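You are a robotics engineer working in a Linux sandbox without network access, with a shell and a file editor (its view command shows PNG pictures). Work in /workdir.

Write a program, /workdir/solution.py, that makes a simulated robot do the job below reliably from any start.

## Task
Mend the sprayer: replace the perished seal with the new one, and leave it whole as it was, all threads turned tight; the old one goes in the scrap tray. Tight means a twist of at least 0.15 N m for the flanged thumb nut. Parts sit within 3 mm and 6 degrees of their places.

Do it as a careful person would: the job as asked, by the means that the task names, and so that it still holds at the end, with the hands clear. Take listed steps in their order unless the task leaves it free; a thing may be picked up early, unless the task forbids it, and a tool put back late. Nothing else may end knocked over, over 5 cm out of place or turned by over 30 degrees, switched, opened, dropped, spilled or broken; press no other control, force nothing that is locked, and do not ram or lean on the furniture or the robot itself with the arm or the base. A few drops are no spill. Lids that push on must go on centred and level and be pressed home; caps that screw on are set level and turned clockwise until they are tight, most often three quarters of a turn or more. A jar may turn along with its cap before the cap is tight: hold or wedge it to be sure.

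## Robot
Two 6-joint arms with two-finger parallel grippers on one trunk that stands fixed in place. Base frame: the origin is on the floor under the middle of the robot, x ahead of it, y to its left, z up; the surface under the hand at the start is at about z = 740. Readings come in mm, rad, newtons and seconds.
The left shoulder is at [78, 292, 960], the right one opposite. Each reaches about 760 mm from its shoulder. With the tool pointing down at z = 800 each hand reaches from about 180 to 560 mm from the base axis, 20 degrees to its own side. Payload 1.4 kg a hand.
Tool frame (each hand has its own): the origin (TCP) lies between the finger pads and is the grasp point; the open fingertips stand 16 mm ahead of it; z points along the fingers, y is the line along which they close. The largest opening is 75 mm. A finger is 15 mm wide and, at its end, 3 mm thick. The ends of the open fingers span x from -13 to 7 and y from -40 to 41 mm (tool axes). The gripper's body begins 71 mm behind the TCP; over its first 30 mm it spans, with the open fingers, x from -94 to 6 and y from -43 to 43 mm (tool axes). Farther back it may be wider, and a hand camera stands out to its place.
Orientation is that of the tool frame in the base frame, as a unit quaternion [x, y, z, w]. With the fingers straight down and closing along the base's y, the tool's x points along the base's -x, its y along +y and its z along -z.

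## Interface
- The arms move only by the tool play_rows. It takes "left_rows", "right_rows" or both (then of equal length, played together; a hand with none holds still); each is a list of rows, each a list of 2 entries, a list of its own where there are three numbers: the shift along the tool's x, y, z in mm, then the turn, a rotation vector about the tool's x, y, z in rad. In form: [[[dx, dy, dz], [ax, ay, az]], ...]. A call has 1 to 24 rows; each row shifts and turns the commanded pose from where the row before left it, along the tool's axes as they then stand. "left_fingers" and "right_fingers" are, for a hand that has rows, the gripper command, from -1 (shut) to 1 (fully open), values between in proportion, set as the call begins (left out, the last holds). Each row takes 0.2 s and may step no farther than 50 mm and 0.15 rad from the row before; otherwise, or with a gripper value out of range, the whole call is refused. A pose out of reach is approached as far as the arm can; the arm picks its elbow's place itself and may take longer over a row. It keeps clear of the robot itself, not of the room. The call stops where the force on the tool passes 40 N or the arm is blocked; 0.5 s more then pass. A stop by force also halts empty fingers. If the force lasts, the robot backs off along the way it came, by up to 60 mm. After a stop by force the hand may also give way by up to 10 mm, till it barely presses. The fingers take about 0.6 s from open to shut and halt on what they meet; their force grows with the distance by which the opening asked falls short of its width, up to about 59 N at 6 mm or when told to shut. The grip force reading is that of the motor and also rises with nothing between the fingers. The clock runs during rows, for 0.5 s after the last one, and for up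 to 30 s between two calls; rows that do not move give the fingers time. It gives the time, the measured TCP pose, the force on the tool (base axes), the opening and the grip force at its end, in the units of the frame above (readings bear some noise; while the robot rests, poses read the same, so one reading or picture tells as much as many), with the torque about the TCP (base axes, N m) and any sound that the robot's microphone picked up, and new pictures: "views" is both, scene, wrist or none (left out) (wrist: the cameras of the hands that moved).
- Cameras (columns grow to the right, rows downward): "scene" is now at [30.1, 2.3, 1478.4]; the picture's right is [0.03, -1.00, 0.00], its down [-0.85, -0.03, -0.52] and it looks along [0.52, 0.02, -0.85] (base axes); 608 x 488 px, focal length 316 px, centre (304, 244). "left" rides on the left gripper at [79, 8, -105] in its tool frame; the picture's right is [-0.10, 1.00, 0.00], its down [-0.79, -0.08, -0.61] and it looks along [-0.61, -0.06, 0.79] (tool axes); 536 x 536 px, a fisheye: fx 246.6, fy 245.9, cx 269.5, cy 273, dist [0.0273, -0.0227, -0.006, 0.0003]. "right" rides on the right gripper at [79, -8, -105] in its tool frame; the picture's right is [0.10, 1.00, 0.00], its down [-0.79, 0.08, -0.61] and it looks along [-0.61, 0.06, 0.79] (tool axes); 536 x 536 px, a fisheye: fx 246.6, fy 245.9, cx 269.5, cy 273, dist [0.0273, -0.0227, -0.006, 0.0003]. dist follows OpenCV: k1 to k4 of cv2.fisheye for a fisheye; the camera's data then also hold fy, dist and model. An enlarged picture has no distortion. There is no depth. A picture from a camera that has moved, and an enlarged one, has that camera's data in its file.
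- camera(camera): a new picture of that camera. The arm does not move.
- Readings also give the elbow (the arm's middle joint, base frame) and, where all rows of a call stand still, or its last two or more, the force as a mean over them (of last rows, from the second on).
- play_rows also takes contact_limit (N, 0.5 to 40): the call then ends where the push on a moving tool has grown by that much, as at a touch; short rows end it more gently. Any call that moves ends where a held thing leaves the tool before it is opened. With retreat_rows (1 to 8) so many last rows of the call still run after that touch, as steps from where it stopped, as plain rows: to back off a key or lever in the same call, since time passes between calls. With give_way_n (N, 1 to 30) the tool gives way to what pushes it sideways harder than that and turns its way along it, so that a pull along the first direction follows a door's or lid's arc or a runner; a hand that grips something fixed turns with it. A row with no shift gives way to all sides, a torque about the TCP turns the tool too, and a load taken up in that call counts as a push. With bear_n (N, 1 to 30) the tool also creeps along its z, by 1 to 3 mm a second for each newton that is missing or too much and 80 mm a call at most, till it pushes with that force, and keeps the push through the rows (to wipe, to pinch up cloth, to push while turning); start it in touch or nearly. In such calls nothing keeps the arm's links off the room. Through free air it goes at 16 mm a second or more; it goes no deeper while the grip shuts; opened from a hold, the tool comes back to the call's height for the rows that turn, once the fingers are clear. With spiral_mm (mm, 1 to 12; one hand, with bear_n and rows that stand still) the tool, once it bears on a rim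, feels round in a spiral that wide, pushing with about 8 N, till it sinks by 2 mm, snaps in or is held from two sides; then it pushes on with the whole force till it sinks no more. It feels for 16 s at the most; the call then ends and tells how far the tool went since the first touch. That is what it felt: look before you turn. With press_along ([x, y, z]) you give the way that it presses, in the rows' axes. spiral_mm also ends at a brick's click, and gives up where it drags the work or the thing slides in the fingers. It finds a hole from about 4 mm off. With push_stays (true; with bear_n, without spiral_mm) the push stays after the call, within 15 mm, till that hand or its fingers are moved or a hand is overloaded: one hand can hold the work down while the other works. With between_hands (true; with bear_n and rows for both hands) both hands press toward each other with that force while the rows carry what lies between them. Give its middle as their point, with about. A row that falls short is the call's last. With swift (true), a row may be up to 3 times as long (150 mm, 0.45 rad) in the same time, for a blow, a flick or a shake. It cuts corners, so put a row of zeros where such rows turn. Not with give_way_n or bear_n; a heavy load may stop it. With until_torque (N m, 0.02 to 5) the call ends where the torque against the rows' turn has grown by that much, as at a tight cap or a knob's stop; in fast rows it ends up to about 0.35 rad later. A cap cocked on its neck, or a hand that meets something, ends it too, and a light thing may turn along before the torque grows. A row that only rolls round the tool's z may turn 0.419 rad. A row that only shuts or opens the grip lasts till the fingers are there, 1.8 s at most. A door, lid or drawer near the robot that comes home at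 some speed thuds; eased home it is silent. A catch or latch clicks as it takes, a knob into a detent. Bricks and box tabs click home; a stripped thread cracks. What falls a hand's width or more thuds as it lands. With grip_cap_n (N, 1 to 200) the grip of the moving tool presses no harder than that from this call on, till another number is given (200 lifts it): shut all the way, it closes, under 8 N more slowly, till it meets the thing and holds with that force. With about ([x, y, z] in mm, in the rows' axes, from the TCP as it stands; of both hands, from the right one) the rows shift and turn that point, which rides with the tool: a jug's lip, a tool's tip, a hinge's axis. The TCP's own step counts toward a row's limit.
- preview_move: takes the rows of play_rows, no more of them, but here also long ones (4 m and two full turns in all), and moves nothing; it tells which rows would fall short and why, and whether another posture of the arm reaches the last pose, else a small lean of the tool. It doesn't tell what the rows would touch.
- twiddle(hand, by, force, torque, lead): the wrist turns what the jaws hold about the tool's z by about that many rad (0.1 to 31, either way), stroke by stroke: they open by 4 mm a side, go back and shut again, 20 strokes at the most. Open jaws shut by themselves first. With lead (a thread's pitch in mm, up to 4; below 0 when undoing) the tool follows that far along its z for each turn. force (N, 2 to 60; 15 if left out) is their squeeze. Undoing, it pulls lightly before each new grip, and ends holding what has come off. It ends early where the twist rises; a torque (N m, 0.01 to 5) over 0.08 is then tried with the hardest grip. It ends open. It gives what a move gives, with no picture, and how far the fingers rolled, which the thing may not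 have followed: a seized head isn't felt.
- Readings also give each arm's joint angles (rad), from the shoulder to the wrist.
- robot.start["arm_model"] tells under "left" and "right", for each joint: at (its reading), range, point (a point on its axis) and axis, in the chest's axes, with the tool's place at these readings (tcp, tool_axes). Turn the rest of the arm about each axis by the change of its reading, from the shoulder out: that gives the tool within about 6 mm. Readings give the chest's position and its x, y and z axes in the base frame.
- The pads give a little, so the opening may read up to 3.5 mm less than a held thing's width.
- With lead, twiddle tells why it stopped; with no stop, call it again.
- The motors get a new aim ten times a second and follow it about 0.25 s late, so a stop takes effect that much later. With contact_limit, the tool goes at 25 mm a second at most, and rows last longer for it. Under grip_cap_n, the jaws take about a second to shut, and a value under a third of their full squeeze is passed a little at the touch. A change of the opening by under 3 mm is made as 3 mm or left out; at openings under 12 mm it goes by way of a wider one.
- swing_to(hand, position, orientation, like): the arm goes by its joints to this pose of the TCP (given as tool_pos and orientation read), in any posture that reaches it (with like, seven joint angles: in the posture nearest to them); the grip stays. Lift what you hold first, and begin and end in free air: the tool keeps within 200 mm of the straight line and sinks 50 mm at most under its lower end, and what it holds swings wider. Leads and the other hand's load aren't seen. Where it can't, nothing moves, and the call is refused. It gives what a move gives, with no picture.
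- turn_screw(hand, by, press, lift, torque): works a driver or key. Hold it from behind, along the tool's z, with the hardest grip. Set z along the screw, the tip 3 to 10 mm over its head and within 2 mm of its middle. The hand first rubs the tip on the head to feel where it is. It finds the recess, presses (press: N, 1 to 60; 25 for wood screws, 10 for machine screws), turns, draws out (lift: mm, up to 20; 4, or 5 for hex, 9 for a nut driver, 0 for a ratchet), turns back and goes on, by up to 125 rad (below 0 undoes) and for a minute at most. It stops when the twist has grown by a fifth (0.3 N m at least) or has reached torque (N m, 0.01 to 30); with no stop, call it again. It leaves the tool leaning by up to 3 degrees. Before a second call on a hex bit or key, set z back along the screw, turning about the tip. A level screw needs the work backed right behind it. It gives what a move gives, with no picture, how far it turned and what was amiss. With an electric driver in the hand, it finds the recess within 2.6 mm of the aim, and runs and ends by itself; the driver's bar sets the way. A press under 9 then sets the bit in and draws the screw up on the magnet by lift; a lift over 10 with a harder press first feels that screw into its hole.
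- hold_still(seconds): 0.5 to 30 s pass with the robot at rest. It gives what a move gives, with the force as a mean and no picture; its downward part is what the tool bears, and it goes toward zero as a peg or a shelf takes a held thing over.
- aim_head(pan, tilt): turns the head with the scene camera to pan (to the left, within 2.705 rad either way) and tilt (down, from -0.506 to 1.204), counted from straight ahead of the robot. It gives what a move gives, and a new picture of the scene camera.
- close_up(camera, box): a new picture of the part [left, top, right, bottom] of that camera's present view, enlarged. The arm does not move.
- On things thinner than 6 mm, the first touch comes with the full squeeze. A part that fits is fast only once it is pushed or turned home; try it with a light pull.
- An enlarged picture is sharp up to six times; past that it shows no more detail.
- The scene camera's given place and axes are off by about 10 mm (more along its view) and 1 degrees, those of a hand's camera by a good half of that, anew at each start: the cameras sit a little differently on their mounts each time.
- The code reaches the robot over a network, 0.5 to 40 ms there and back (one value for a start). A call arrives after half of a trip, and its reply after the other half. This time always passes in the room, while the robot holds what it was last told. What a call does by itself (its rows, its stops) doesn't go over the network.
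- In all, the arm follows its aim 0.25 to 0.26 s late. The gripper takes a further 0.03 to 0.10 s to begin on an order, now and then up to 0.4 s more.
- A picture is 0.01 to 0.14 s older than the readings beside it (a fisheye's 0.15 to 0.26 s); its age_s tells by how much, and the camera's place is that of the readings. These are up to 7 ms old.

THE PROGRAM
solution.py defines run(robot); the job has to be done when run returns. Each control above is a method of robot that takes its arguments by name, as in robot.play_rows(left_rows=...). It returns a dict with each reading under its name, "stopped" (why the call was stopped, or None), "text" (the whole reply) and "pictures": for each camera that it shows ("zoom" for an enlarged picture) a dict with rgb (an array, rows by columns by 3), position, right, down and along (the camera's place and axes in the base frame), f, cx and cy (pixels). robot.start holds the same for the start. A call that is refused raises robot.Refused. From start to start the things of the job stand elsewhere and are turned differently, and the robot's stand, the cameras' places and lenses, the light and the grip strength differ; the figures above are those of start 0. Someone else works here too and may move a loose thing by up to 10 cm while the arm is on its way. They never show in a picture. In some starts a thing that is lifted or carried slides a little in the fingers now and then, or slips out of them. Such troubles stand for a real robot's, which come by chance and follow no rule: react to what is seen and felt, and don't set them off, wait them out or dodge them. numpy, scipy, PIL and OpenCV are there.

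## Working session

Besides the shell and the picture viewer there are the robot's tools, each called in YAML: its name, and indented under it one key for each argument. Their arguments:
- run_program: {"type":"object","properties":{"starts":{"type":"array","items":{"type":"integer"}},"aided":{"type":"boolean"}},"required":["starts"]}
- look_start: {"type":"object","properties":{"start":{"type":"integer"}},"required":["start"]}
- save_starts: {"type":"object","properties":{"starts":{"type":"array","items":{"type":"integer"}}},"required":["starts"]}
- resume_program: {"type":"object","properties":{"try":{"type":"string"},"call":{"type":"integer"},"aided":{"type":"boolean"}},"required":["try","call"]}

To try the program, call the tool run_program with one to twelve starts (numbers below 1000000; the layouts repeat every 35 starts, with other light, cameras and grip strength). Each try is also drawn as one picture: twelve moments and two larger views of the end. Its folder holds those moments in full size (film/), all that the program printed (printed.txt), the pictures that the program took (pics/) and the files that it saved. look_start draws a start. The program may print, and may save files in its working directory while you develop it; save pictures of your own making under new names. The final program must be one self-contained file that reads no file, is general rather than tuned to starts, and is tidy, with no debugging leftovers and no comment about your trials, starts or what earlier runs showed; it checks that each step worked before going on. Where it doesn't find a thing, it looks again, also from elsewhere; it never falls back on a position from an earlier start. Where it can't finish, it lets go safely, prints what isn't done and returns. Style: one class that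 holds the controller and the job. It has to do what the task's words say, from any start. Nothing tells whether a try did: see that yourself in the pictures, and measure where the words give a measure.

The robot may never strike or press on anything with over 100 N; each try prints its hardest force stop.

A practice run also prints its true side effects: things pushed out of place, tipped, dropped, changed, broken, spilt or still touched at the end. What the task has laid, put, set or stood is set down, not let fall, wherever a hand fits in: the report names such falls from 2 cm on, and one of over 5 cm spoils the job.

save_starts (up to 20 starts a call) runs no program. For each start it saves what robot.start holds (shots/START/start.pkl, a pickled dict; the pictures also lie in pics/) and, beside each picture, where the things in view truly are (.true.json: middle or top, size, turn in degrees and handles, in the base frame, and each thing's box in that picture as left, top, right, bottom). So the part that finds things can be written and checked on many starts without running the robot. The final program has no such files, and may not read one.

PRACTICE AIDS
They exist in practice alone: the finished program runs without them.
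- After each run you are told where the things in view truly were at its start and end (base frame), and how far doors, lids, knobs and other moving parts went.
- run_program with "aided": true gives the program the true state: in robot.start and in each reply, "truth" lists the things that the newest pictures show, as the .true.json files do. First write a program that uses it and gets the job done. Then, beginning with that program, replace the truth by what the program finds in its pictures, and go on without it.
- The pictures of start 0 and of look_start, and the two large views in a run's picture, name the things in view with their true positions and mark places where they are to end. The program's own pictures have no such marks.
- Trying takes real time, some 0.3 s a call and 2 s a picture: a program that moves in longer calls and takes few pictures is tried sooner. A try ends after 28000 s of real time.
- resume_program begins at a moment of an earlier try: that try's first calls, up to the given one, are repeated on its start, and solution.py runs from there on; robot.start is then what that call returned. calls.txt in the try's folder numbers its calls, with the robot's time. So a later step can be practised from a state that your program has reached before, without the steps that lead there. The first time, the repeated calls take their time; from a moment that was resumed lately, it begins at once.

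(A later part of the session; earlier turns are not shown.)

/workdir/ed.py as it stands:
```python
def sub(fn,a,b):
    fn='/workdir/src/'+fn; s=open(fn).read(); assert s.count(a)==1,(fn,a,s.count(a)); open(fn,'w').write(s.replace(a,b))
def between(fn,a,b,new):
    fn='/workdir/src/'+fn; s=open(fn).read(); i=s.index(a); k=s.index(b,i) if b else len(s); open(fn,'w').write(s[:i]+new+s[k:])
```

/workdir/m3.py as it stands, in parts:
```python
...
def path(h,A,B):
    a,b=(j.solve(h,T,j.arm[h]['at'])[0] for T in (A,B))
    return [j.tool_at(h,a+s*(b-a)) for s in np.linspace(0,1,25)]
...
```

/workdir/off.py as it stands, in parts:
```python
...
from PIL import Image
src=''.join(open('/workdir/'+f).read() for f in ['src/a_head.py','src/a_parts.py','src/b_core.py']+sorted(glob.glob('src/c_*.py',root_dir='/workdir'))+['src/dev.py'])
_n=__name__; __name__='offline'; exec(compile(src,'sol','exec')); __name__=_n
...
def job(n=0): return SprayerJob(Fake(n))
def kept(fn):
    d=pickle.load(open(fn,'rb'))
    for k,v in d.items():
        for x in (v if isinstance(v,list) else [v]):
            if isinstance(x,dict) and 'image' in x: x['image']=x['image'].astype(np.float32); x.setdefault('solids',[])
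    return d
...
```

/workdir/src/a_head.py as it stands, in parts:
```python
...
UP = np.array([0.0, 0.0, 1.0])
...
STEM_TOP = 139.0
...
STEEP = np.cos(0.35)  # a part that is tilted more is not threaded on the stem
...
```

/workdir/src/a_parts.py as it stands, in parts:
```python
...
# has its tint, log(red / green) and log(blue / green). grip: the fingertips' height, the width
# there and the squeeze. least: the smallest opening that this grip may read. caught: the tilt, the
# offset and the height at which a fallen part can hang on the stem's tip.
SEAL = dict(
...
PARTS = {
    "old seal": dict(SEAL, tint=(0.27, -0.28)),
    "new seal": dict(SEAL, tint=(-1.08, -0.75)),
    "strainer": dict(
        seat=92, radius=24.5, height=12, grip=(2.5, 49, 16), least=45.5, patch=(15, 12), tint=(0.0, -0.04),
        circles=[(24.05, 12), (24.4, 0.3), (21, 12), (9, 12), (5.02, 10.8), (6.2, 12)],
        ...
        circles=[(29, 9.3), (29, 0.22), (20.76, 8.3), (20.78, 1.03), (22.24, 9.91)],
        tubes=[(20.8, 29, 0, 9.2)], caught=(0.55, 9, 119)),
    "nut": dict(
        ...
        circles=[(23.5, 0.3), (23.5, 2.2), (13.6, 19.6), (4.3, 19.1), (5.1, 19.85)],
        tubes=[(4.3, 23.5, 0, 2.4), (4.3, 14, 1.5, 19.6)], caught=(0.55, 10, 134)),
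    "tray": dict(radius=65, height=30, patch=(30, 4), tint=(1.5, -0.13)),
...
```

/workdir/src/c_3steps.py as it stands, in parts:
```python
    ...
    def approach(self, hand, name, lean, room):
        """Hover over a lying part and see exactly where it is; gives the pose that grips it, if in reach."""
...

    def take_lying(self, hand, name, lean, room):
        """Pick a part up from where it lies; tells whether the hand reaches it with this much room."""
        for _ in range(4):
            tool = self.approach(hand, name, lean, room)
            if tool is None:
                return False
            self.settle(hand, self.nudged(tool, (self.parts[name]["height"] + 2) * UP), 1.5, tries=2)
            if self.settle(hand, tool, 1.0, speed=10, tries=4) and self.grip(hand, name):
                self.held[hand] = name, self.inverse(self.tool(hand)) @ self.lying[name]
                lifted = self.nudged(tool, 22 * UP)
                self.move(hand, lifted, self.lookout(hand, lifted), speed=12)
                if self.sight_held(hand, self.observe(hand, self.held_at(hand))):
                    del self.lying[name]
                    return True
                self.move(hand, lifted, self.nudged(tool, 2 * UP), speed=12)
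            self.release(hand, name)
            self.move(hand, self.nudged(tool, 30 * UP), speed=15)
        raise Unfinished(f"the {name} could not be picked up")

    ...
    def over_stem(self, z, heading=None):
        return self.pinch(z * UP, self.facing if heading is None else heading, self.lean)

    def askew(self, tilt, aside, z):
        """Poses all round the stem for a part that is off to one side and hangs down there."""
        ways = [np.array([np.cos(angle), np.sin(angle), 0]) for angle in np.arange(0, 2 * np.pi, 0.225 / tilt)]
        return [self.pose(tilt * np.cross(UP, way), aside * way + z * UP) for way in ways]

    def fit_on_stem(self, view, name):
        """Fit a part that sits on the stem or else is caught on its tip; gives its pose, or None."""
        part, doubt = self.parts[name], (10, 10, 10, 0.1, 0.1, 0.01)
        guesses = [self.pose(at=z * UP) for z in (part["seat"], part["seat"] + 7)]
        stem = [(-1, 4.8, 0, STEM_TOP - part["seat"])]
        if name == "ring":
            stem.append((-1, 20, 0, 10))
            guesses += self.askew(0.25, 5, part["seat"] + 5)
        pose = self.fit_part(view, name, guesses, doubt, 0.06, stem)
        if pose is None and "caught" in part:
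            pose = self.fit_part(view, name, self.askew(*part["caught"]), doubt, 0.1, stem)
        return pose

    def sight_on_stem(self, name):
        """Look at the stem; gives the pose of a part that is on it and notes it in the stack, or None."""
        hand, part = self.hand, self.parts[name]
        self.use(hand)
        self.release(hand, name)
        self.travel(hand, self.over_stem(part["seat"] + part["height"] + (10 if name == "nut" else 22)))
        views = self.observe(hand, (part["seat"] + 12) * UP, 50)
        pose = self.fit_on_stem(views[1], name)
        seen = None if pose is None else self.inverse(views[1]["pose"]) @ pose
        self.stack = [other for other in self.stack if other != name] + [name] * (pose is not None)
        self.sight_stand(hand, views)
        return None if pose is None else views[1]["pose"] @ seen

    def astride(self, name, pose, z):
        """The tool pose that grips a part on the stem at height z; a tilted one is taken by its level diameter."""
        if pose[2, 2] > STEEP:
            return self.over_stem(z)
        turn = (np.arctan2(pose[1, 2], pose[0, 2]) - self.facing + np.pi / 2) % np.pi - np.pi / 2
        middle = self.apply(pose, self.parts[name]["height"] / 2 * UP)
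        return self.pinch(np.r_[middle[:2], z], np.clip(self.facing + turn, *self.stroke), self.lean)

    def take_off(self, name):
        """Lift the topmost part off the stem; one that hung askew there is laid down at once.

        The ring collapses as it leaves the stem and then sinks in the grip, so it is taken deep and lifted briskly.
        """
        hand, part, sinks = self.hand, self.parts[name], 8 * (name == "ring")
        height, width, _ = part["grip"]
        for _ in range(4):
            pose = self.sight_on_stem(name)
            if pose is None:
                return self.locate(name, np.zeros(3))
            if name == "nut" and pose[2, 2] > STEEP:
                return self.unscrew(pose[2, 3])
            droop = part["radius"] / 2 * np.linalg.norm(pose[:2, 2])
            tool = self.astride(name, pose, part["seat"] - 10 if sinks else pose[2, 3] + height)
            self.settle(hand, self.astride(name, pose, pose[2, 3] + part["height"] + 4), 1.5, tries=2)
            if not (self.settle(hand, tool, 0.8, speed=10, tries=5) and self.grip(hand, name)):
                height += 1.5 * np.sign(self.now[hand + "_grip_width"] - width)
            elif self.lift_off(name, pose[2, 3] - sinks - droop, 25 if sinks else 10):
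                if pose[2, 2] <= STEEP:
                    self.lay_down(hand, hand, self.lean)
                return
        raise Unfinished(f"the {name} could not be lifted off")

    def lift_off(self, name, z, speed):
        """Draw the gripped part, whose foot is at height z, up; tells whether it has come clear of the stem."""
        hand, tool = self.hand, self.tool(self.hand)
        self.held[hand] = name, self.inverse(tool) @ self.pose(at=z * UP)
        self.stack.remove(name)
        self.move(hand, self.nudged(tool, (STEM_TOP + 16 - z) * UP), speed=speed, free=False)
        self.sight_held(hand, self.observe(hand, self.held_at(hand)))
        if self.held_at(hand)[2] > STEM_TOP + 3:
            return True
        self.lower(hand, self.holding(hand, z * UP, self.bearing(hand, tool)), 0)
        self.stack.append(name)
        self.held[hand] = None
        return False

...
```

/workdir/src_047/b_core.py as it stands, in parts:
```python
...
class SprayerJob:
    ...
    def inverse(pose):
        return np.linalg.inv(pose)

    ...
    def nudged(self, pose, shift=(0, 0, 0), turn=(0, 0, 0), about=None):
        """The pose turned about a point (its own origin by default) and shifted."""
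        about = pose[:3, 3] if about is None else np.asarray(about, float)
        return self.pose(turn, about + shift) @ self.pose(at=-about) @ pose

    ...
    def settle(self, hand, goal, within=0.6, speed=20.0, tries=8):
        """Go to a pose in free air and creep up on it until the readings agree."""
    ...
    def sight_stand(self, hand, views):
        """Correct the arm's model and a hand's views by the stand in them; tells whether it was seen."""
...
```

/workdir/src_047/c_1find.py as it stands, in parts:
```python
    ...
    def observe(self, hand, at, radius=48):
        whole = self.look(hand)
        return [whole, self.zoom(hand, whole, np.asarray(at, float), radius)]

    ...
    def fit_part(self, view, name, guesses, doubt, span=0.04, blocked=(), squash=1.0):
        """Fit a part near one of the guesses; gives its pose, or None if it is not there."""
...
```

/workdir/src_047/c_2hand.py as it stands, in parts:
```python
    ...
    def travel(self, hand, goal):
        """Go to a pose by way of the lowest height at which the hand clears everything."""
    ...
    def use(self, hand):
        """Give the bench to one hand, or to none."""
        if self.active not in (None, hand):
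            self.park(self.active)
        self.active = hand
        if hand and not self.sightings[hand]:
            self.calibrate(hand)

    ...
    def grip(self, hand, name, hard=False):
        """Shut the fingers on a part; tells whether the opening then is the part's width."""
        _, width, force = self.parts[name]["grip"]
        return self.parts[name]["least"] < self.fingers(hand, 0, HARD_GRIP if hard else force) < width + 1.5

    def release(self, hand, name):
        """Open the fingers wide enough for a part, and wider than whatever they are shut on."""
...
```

View /tmp/a.png

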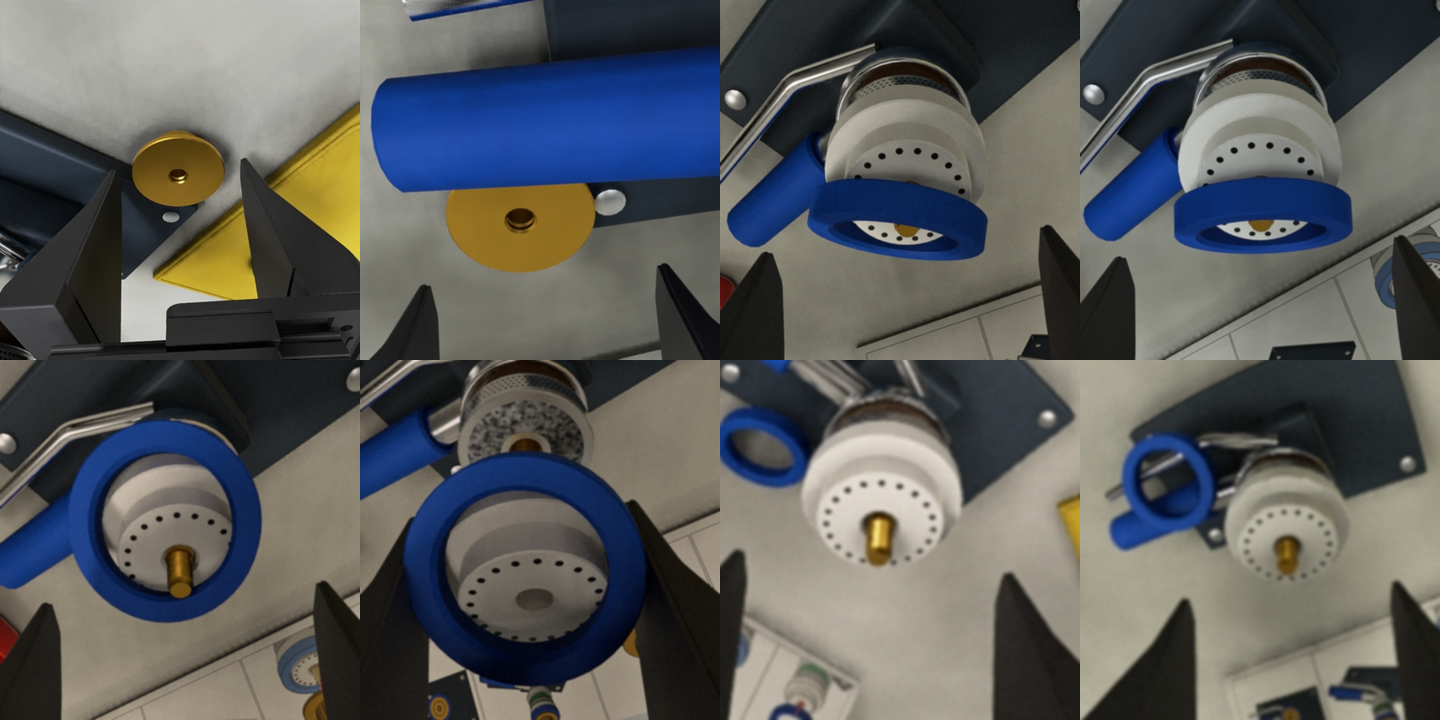

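```bash
cd /workdir && python3 - <<'E'
from ed import *
between('c_3steps.py','    def askew(self','    def astride(self','''    def fit_on_stem(self, view, name):
        """Fit a part that sits on the stem or hangs askew on it; gives its pose, or None."""
        part = self.parts[name]
        stem = [(-1, 4.8, 0, STEM_TOP - part["seat"])] + [(-1, 20, 0, 10)] * (name == "ring")
        guesses = [self.pose(at=z * UP) for z in (part["seat"], part["seat"] + 7)]
        for tilt, aside, z in part.get("askew", ()):
            for angle in np.arange(0, 2 * np.pi, 0.225 / tilt):
                way = np.array([np.cos(angle), np.sin(angle), 0])
                guesses.append(self.pose(tilt * np.cross(UP, way), aside * way + z * UP))
        return self.fit_part(view, name, guesses, (10, 10, 10, 0.1, 0.1, 0.01), 0.06, stem)

    def sight_on_stem(self, name):
        """Look at the stem; gives the pose of a part that is on it and notes it in the stack, or None."""
        hand, part = self.hand, self.parts[name]
        self.use(hand)
        self.release(hand, name)
        for heading in (self.facing, *self.stroke):
            self.travel(hand, self.over_stem(part["seat"] + part["height"] + (10 if name == "nut" else 22), heading))
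            views = self.observe(hand, (part["seat"] + 12) * UP, 50)
            pose = self.fit_on_stem(views[1], name)
            if pose is not None or "askew" not in part:
                break
        seen = None if pose is None else self.inverse(views[1]["pose"]) @ pose
        self.stack = [other for other in self.stack if other != name] + [name] * (pose is not None)
        if pose is None or pose[2, 2] > STEEP:
            self.sight_stand(hand, views)
        return None if pose is None else views[1]["pose"] @ seen

''')
sub('a_parts.py','caught=(0.55, 9, 119))','askew=[(0.25, 5, 119), (0.55, 9, 119)])')
sub('a_parts.py','caught=(0.55, 10, 134))','askew=[(0.55, 7, 135)])')
sub('a_parts.py','''caught: the tilt, the
# offset and the height at which a fallen part can hang on the stem's tip.''','''askew: the ways in
# which a fallen part can hang on the stem, as (tilt, offset, height).''')
sub('c_3steps.py','''            droop = part["radius"] / 2 * np.linalg.norm(pose[:2, 2])
''','''            slope = pose[:2, 2] * (pose[2, 2] <= STEEP)
''')
sub('c_3steps.py','''            elif self.lift_off(name, pose[2, 3] - sinks - droop, 25 if sinks else 10):
                if pose[2, 2] <= STEEP:
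''','''            elif self.lift_off(name, pose[2, 3] - sinks, 25 if sinks else 10, slope):
                if slope.any():
''')
sub('c_3steps.py','''    def lift_off(self, name, z, speed):
        """Draw the gripped part, whose foot is at height z, up; tells whether it has come clear of the stem."""
        hand, tool = self.hand, self.tool(self.hand)
''','''    def lift_off(self, name, z, speed, slope=(0, 0)):
        """Draw the gripped part, whose foot is at height z, up along its axis; tells whether it has come clear."""
        hand, tool = self.hand, self.tool(self.hand)
        z -= self.parts[name]["radius"] / 2 * np.linalg.norm(slope)
''')
sub('c_3steps.py','self.nudged(tool, (STEM_TOP + 16 - z) * UP)','self.nudged(tool, (STEM_TOP + 16 - z) * np.r_[slope, 1])')
import re
s=open('/workdir/src/c_3steps.py').read(); print('take_lying' in s)
sub('c_3steps.py','''        for _ in range(4):
            tool = self.approach(hand, name, lean, room)
''','''        for attempt in range(4):
            tool = self.approach(hand, name, lean, room)
''')
sub('c_3steps.py','''            if self.settle(hand, tool, 1.0, speed=10, tries=4) and self.grip(hand, name):
                self.held[hand] = name, self.inverse(self.tool(hand)) @ self.lying[name]
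''','''            down = self.settle(hand, tool, 1.0, speed=10, tries=4)
            propped = attempt > 0 and self.tool(hand)[2, 3] - tool[2, 3] < 6  # a finger may stand on the plate
            if (down or propped) and self.grip(hand, name):
                self.held[hand] = name, self.inverse(self.tool(hand)) @ self.lying[name]
''')
E
cat > t_stem.py <<'E'
from off import *
import re,os,time
from multiprocessing import Pool
jobs=[]
for d in sorted(glob.glob('runs/037_*')+glob.glob('runs/053_*')+glob.glob('runs/05[12]_*')):
    for m in re.finditer(r'\[\d+-(\d+) t[\d.]+\] sight_on_stem (ring|nut) -> (.*)',open(d+'/dbg.txt').read()):
        f=f'{d}/k/{int(m[1]):04d}_obs.pkl'
        if os.path.exists(f): jobs.append((f,m[2],m[3]))
def one(a):
    f,name,old=a; j=job(); k=kept(f); sh=[]
    fit=j.fit
    def g(*x,**y):
        r=fit(*x,**y); sh.append(r[1]); return r
    j.fit=g; t=time.process_time(); p=j.fit_on_stem(k['views'][1],name); t=time.process_time()-t; q=max(sh)
    j.parts[name]=dict(PARTS[name],askew=PARTS[name]['askew'][:-1]); p0=j.fit_on_stem(k['views'][1],name)
    return f,name,p,p0,q,t
if __name__=='__main__':
    R=Pool(6).map(one,jobs); print(len(R),'time',np.mean([r[5] for r in R]))
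    S=lambda p: None if p is None else (np.round(p[:3,3],1).tolist(),round(float(np.degrees(np.arccos(min(1,p[2,2]))))))
    for f,name,p,p0,q,t in R:
        if (p is None)!=(p0 is None) or (p is not None and np.abs(p-p0).max()>0.5): print(f[5:-8],name,'q%.2f'%q,S(p),'was',S(p0))
E
OMP_NUM_THREADS=1 OPENBLAS_NUM_THREADS=1 python3 t_stem.py
```

```text
True
108 time 1.9625091179629632
051_start46212/k/0034 ring q0.94 ([-8.5, -5.1, 119.2], 32) was None
052_start123/k/0139 nut q0.87 ([-3.8, 4.7, 134.8], 32) was None
052_start123/k/0142 nut q0.89 ([-4.1, 4.3, 135.6], 32) was None
053_start12/k/0194 ring q0.93 ([-9.9, 1.1, 118.8], 33) was None
053_start12/k/0197 ring q0.92 ([-6.7, 0.8, 118.5], 33) was ([-7.5, 0.4, 117.3], 23)
053_start4/k/0237 ring q0.96 ([-9.0, 0.3, 118.0], 34) was None
053_start4/k/0240 ring q0.96 ([-8.7, -0.3, 117.0], 34) was None
053_start9/k/0199 ring q0.92 ([-5.2, 6.5, 119.0], 33) was None
053_start9/k/0202 ring q0.92 ([-5.2, 7.1, 118.3], 32) was None
053_start9/k/0337 nut q0.89 ([5.6, 5.6, 136.3], 33) was ([0.6, 5.1, 126.8], 8)
053_start9/k/0340 nut q0.94 ([5.8, 5.5, 135.8], 33) was None
```

```bash
cd /workdir && ls && cat b.sh fin.sh && wc -l src/*.py && cat e31.py e33.py e32.py
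```

```text
__pycache__
b.sh
base.py
cal1.py
e1.py
e10.py
e11.py
e12.py
e13.py
e14.py
e15.py
e16.py
e17.py
e18.py
e19.py
e2.py
e20.py
e21.py
e22.py
e23.py
e24.py
e25.py
e26.py
e27.py
e28.py
e29.py
e3.py
e30.py
e31.py
e32.py
e33.py
e4.py
e5.py
e6.py
e7.py
e8.py
e9.py
ed.py
fin.sh
final_040.py
final_047.py
fing.py
items.pkl
kin.py
m1.py
m2.py
m3.py
mont.py
off.py
p0.txt
p1.txt
pics
plan.py
runs
sheet.py
sheet2.py
shots
show.sh
solution.py
src
src_027
src_032
src_037
src_040
src_047
start0
summ.py
t.py
t1.py
t2.py
t20.py
t21.py
t22.py
t23.py
t24.py
t25.py
t26.py
t27.py
t28.py
t29.py
t3.py
t30.py
t30b.py
t31.py
t32.py
t33.py
t34.py
t35.py
t36.py
t37.py
t38.py
t39.py
t4.py
t40.py
t41.py
t42.py
t43.py
t44.py
t45.py
t46.py
t47.py
t48.py
t49.py
t5.py
t50.py
t51.py
t52.py
t_stem.py
v1.py
vis.py
which.txt
#!/bin/bash
cd /workdir; cat src/a_head.py src/a_parts.py src/b_core.py $(ls src/c_*.py 2>/dev/null) src/dev.py $1 > solution.py; python3 -m py_compile solution.py
#!/bin/bash
cd /workdir; cat src/a_head.py src/a_parts.py src/b_core.py src/c_*.py src/z_run.py > solution.py; python3 -m py_compile solution.py
   26 src/a_head.py
   56 src/a_parts.py
  601 src/b_core.py
  148 src/c_1find.py
  163 src/c_2hand.py
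  550 src/c_3steps.py
   94 src/dev.py
    4 src/z_run.py
 1642 total
def run(robot):
    j=resume(robot,'/workdir/runs/034_start123/st0131_drop.pkl'); j.n+=3; j.aim[j.active]=j.joints(j.active); first=[1]
    def step(name):
        if first: first.pop(); raise Dropped
        return j.remove(name)
    try:
        j.persist(step,j.held[j.active][0])
    except Exception:
        P(traceback.format_exc())
    j.look('scene'); P(j.tr('nut')); j.state()
def _mv(self,hand,*goals,**k):
    r=SprayerJob.move(self,hand,*goals,**k)
    if any(f.name=='settle' for f in traceback.extract_stack()): self.st(hand,f'settle goal {goals[-1][:3,3]} head {self.bearing(hand,goals[-1]):.2f} {r}')
    return r
Dev.move=_mv
def run(robot):
    j=resume(robot,'/workdir/runs/053_start0/st0354_remove.pkl')
    try:
        tool=j.approach('left','nut',j.lean,-1)
        j.settle('left', j.nudged(tool, 22 * UP), 1.5, tries=2)
        P(j.settle('left', tool, 1.0, speed=10, tries=4))
        j.observe('left',tool[:3,3],70); j.look('scene')
    except Exception:
        P(traceback.format_exc())
def drop(j,name,step):
    hand=j.hand; r,a=j.rng.uniform(6,20),j.rng.uniform(0,2*np.pi)
    j.travel(hand,j.holding(hand,np.array([r*np.cos(a),r*np.sin(a),j.rng.uniform(150,162)]),j.facing))
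    j.state(f'st{j.n:04d}_drop.pkl'); P('FORCED DROP',name,'at',j.held_at(hand),'call',j.n)
    j.call('play_rows',**{hand+'_rows':[STILL]*3,hand+'_fingers':min(1,(j.parts[name]['grip'][1]+10)/37.5-1)})
    first=[1]
    def s(name):
        if first: first.pop(); raise Dropped
        return step(name)
    j.persist(s,name); P('RECOVERED',name,j.n)
def run(robot):
    j=Dev(robot); P('wall',time.strftime('%X'))
    j.rng=np.random.default_rng(int(robot.start['pictures']['scene']['rgb'].sum()))
    try:
        j.prepare(); j.persist(j.remove,'nut'); j.persist(j.remove,'ring')
        for name,step in (('ring',j.remove),('ring',j.mount_part),('nut',j.remove),('nut',j.mount_part)):
            j.choose_hand(j.lying[name][:3,3]); j.fetch(name,j.hand,j.lean); drop(j,name,step)
        j.use(None); print('ALL OK')
    except Exception:
        P(traceback.format_exc()); print('EXC',traceback.format_exc()[-100:])
    j.look('scene')
    for name in ('nut','ring'): P('END',name,j.tr(name))
    j.state()
```

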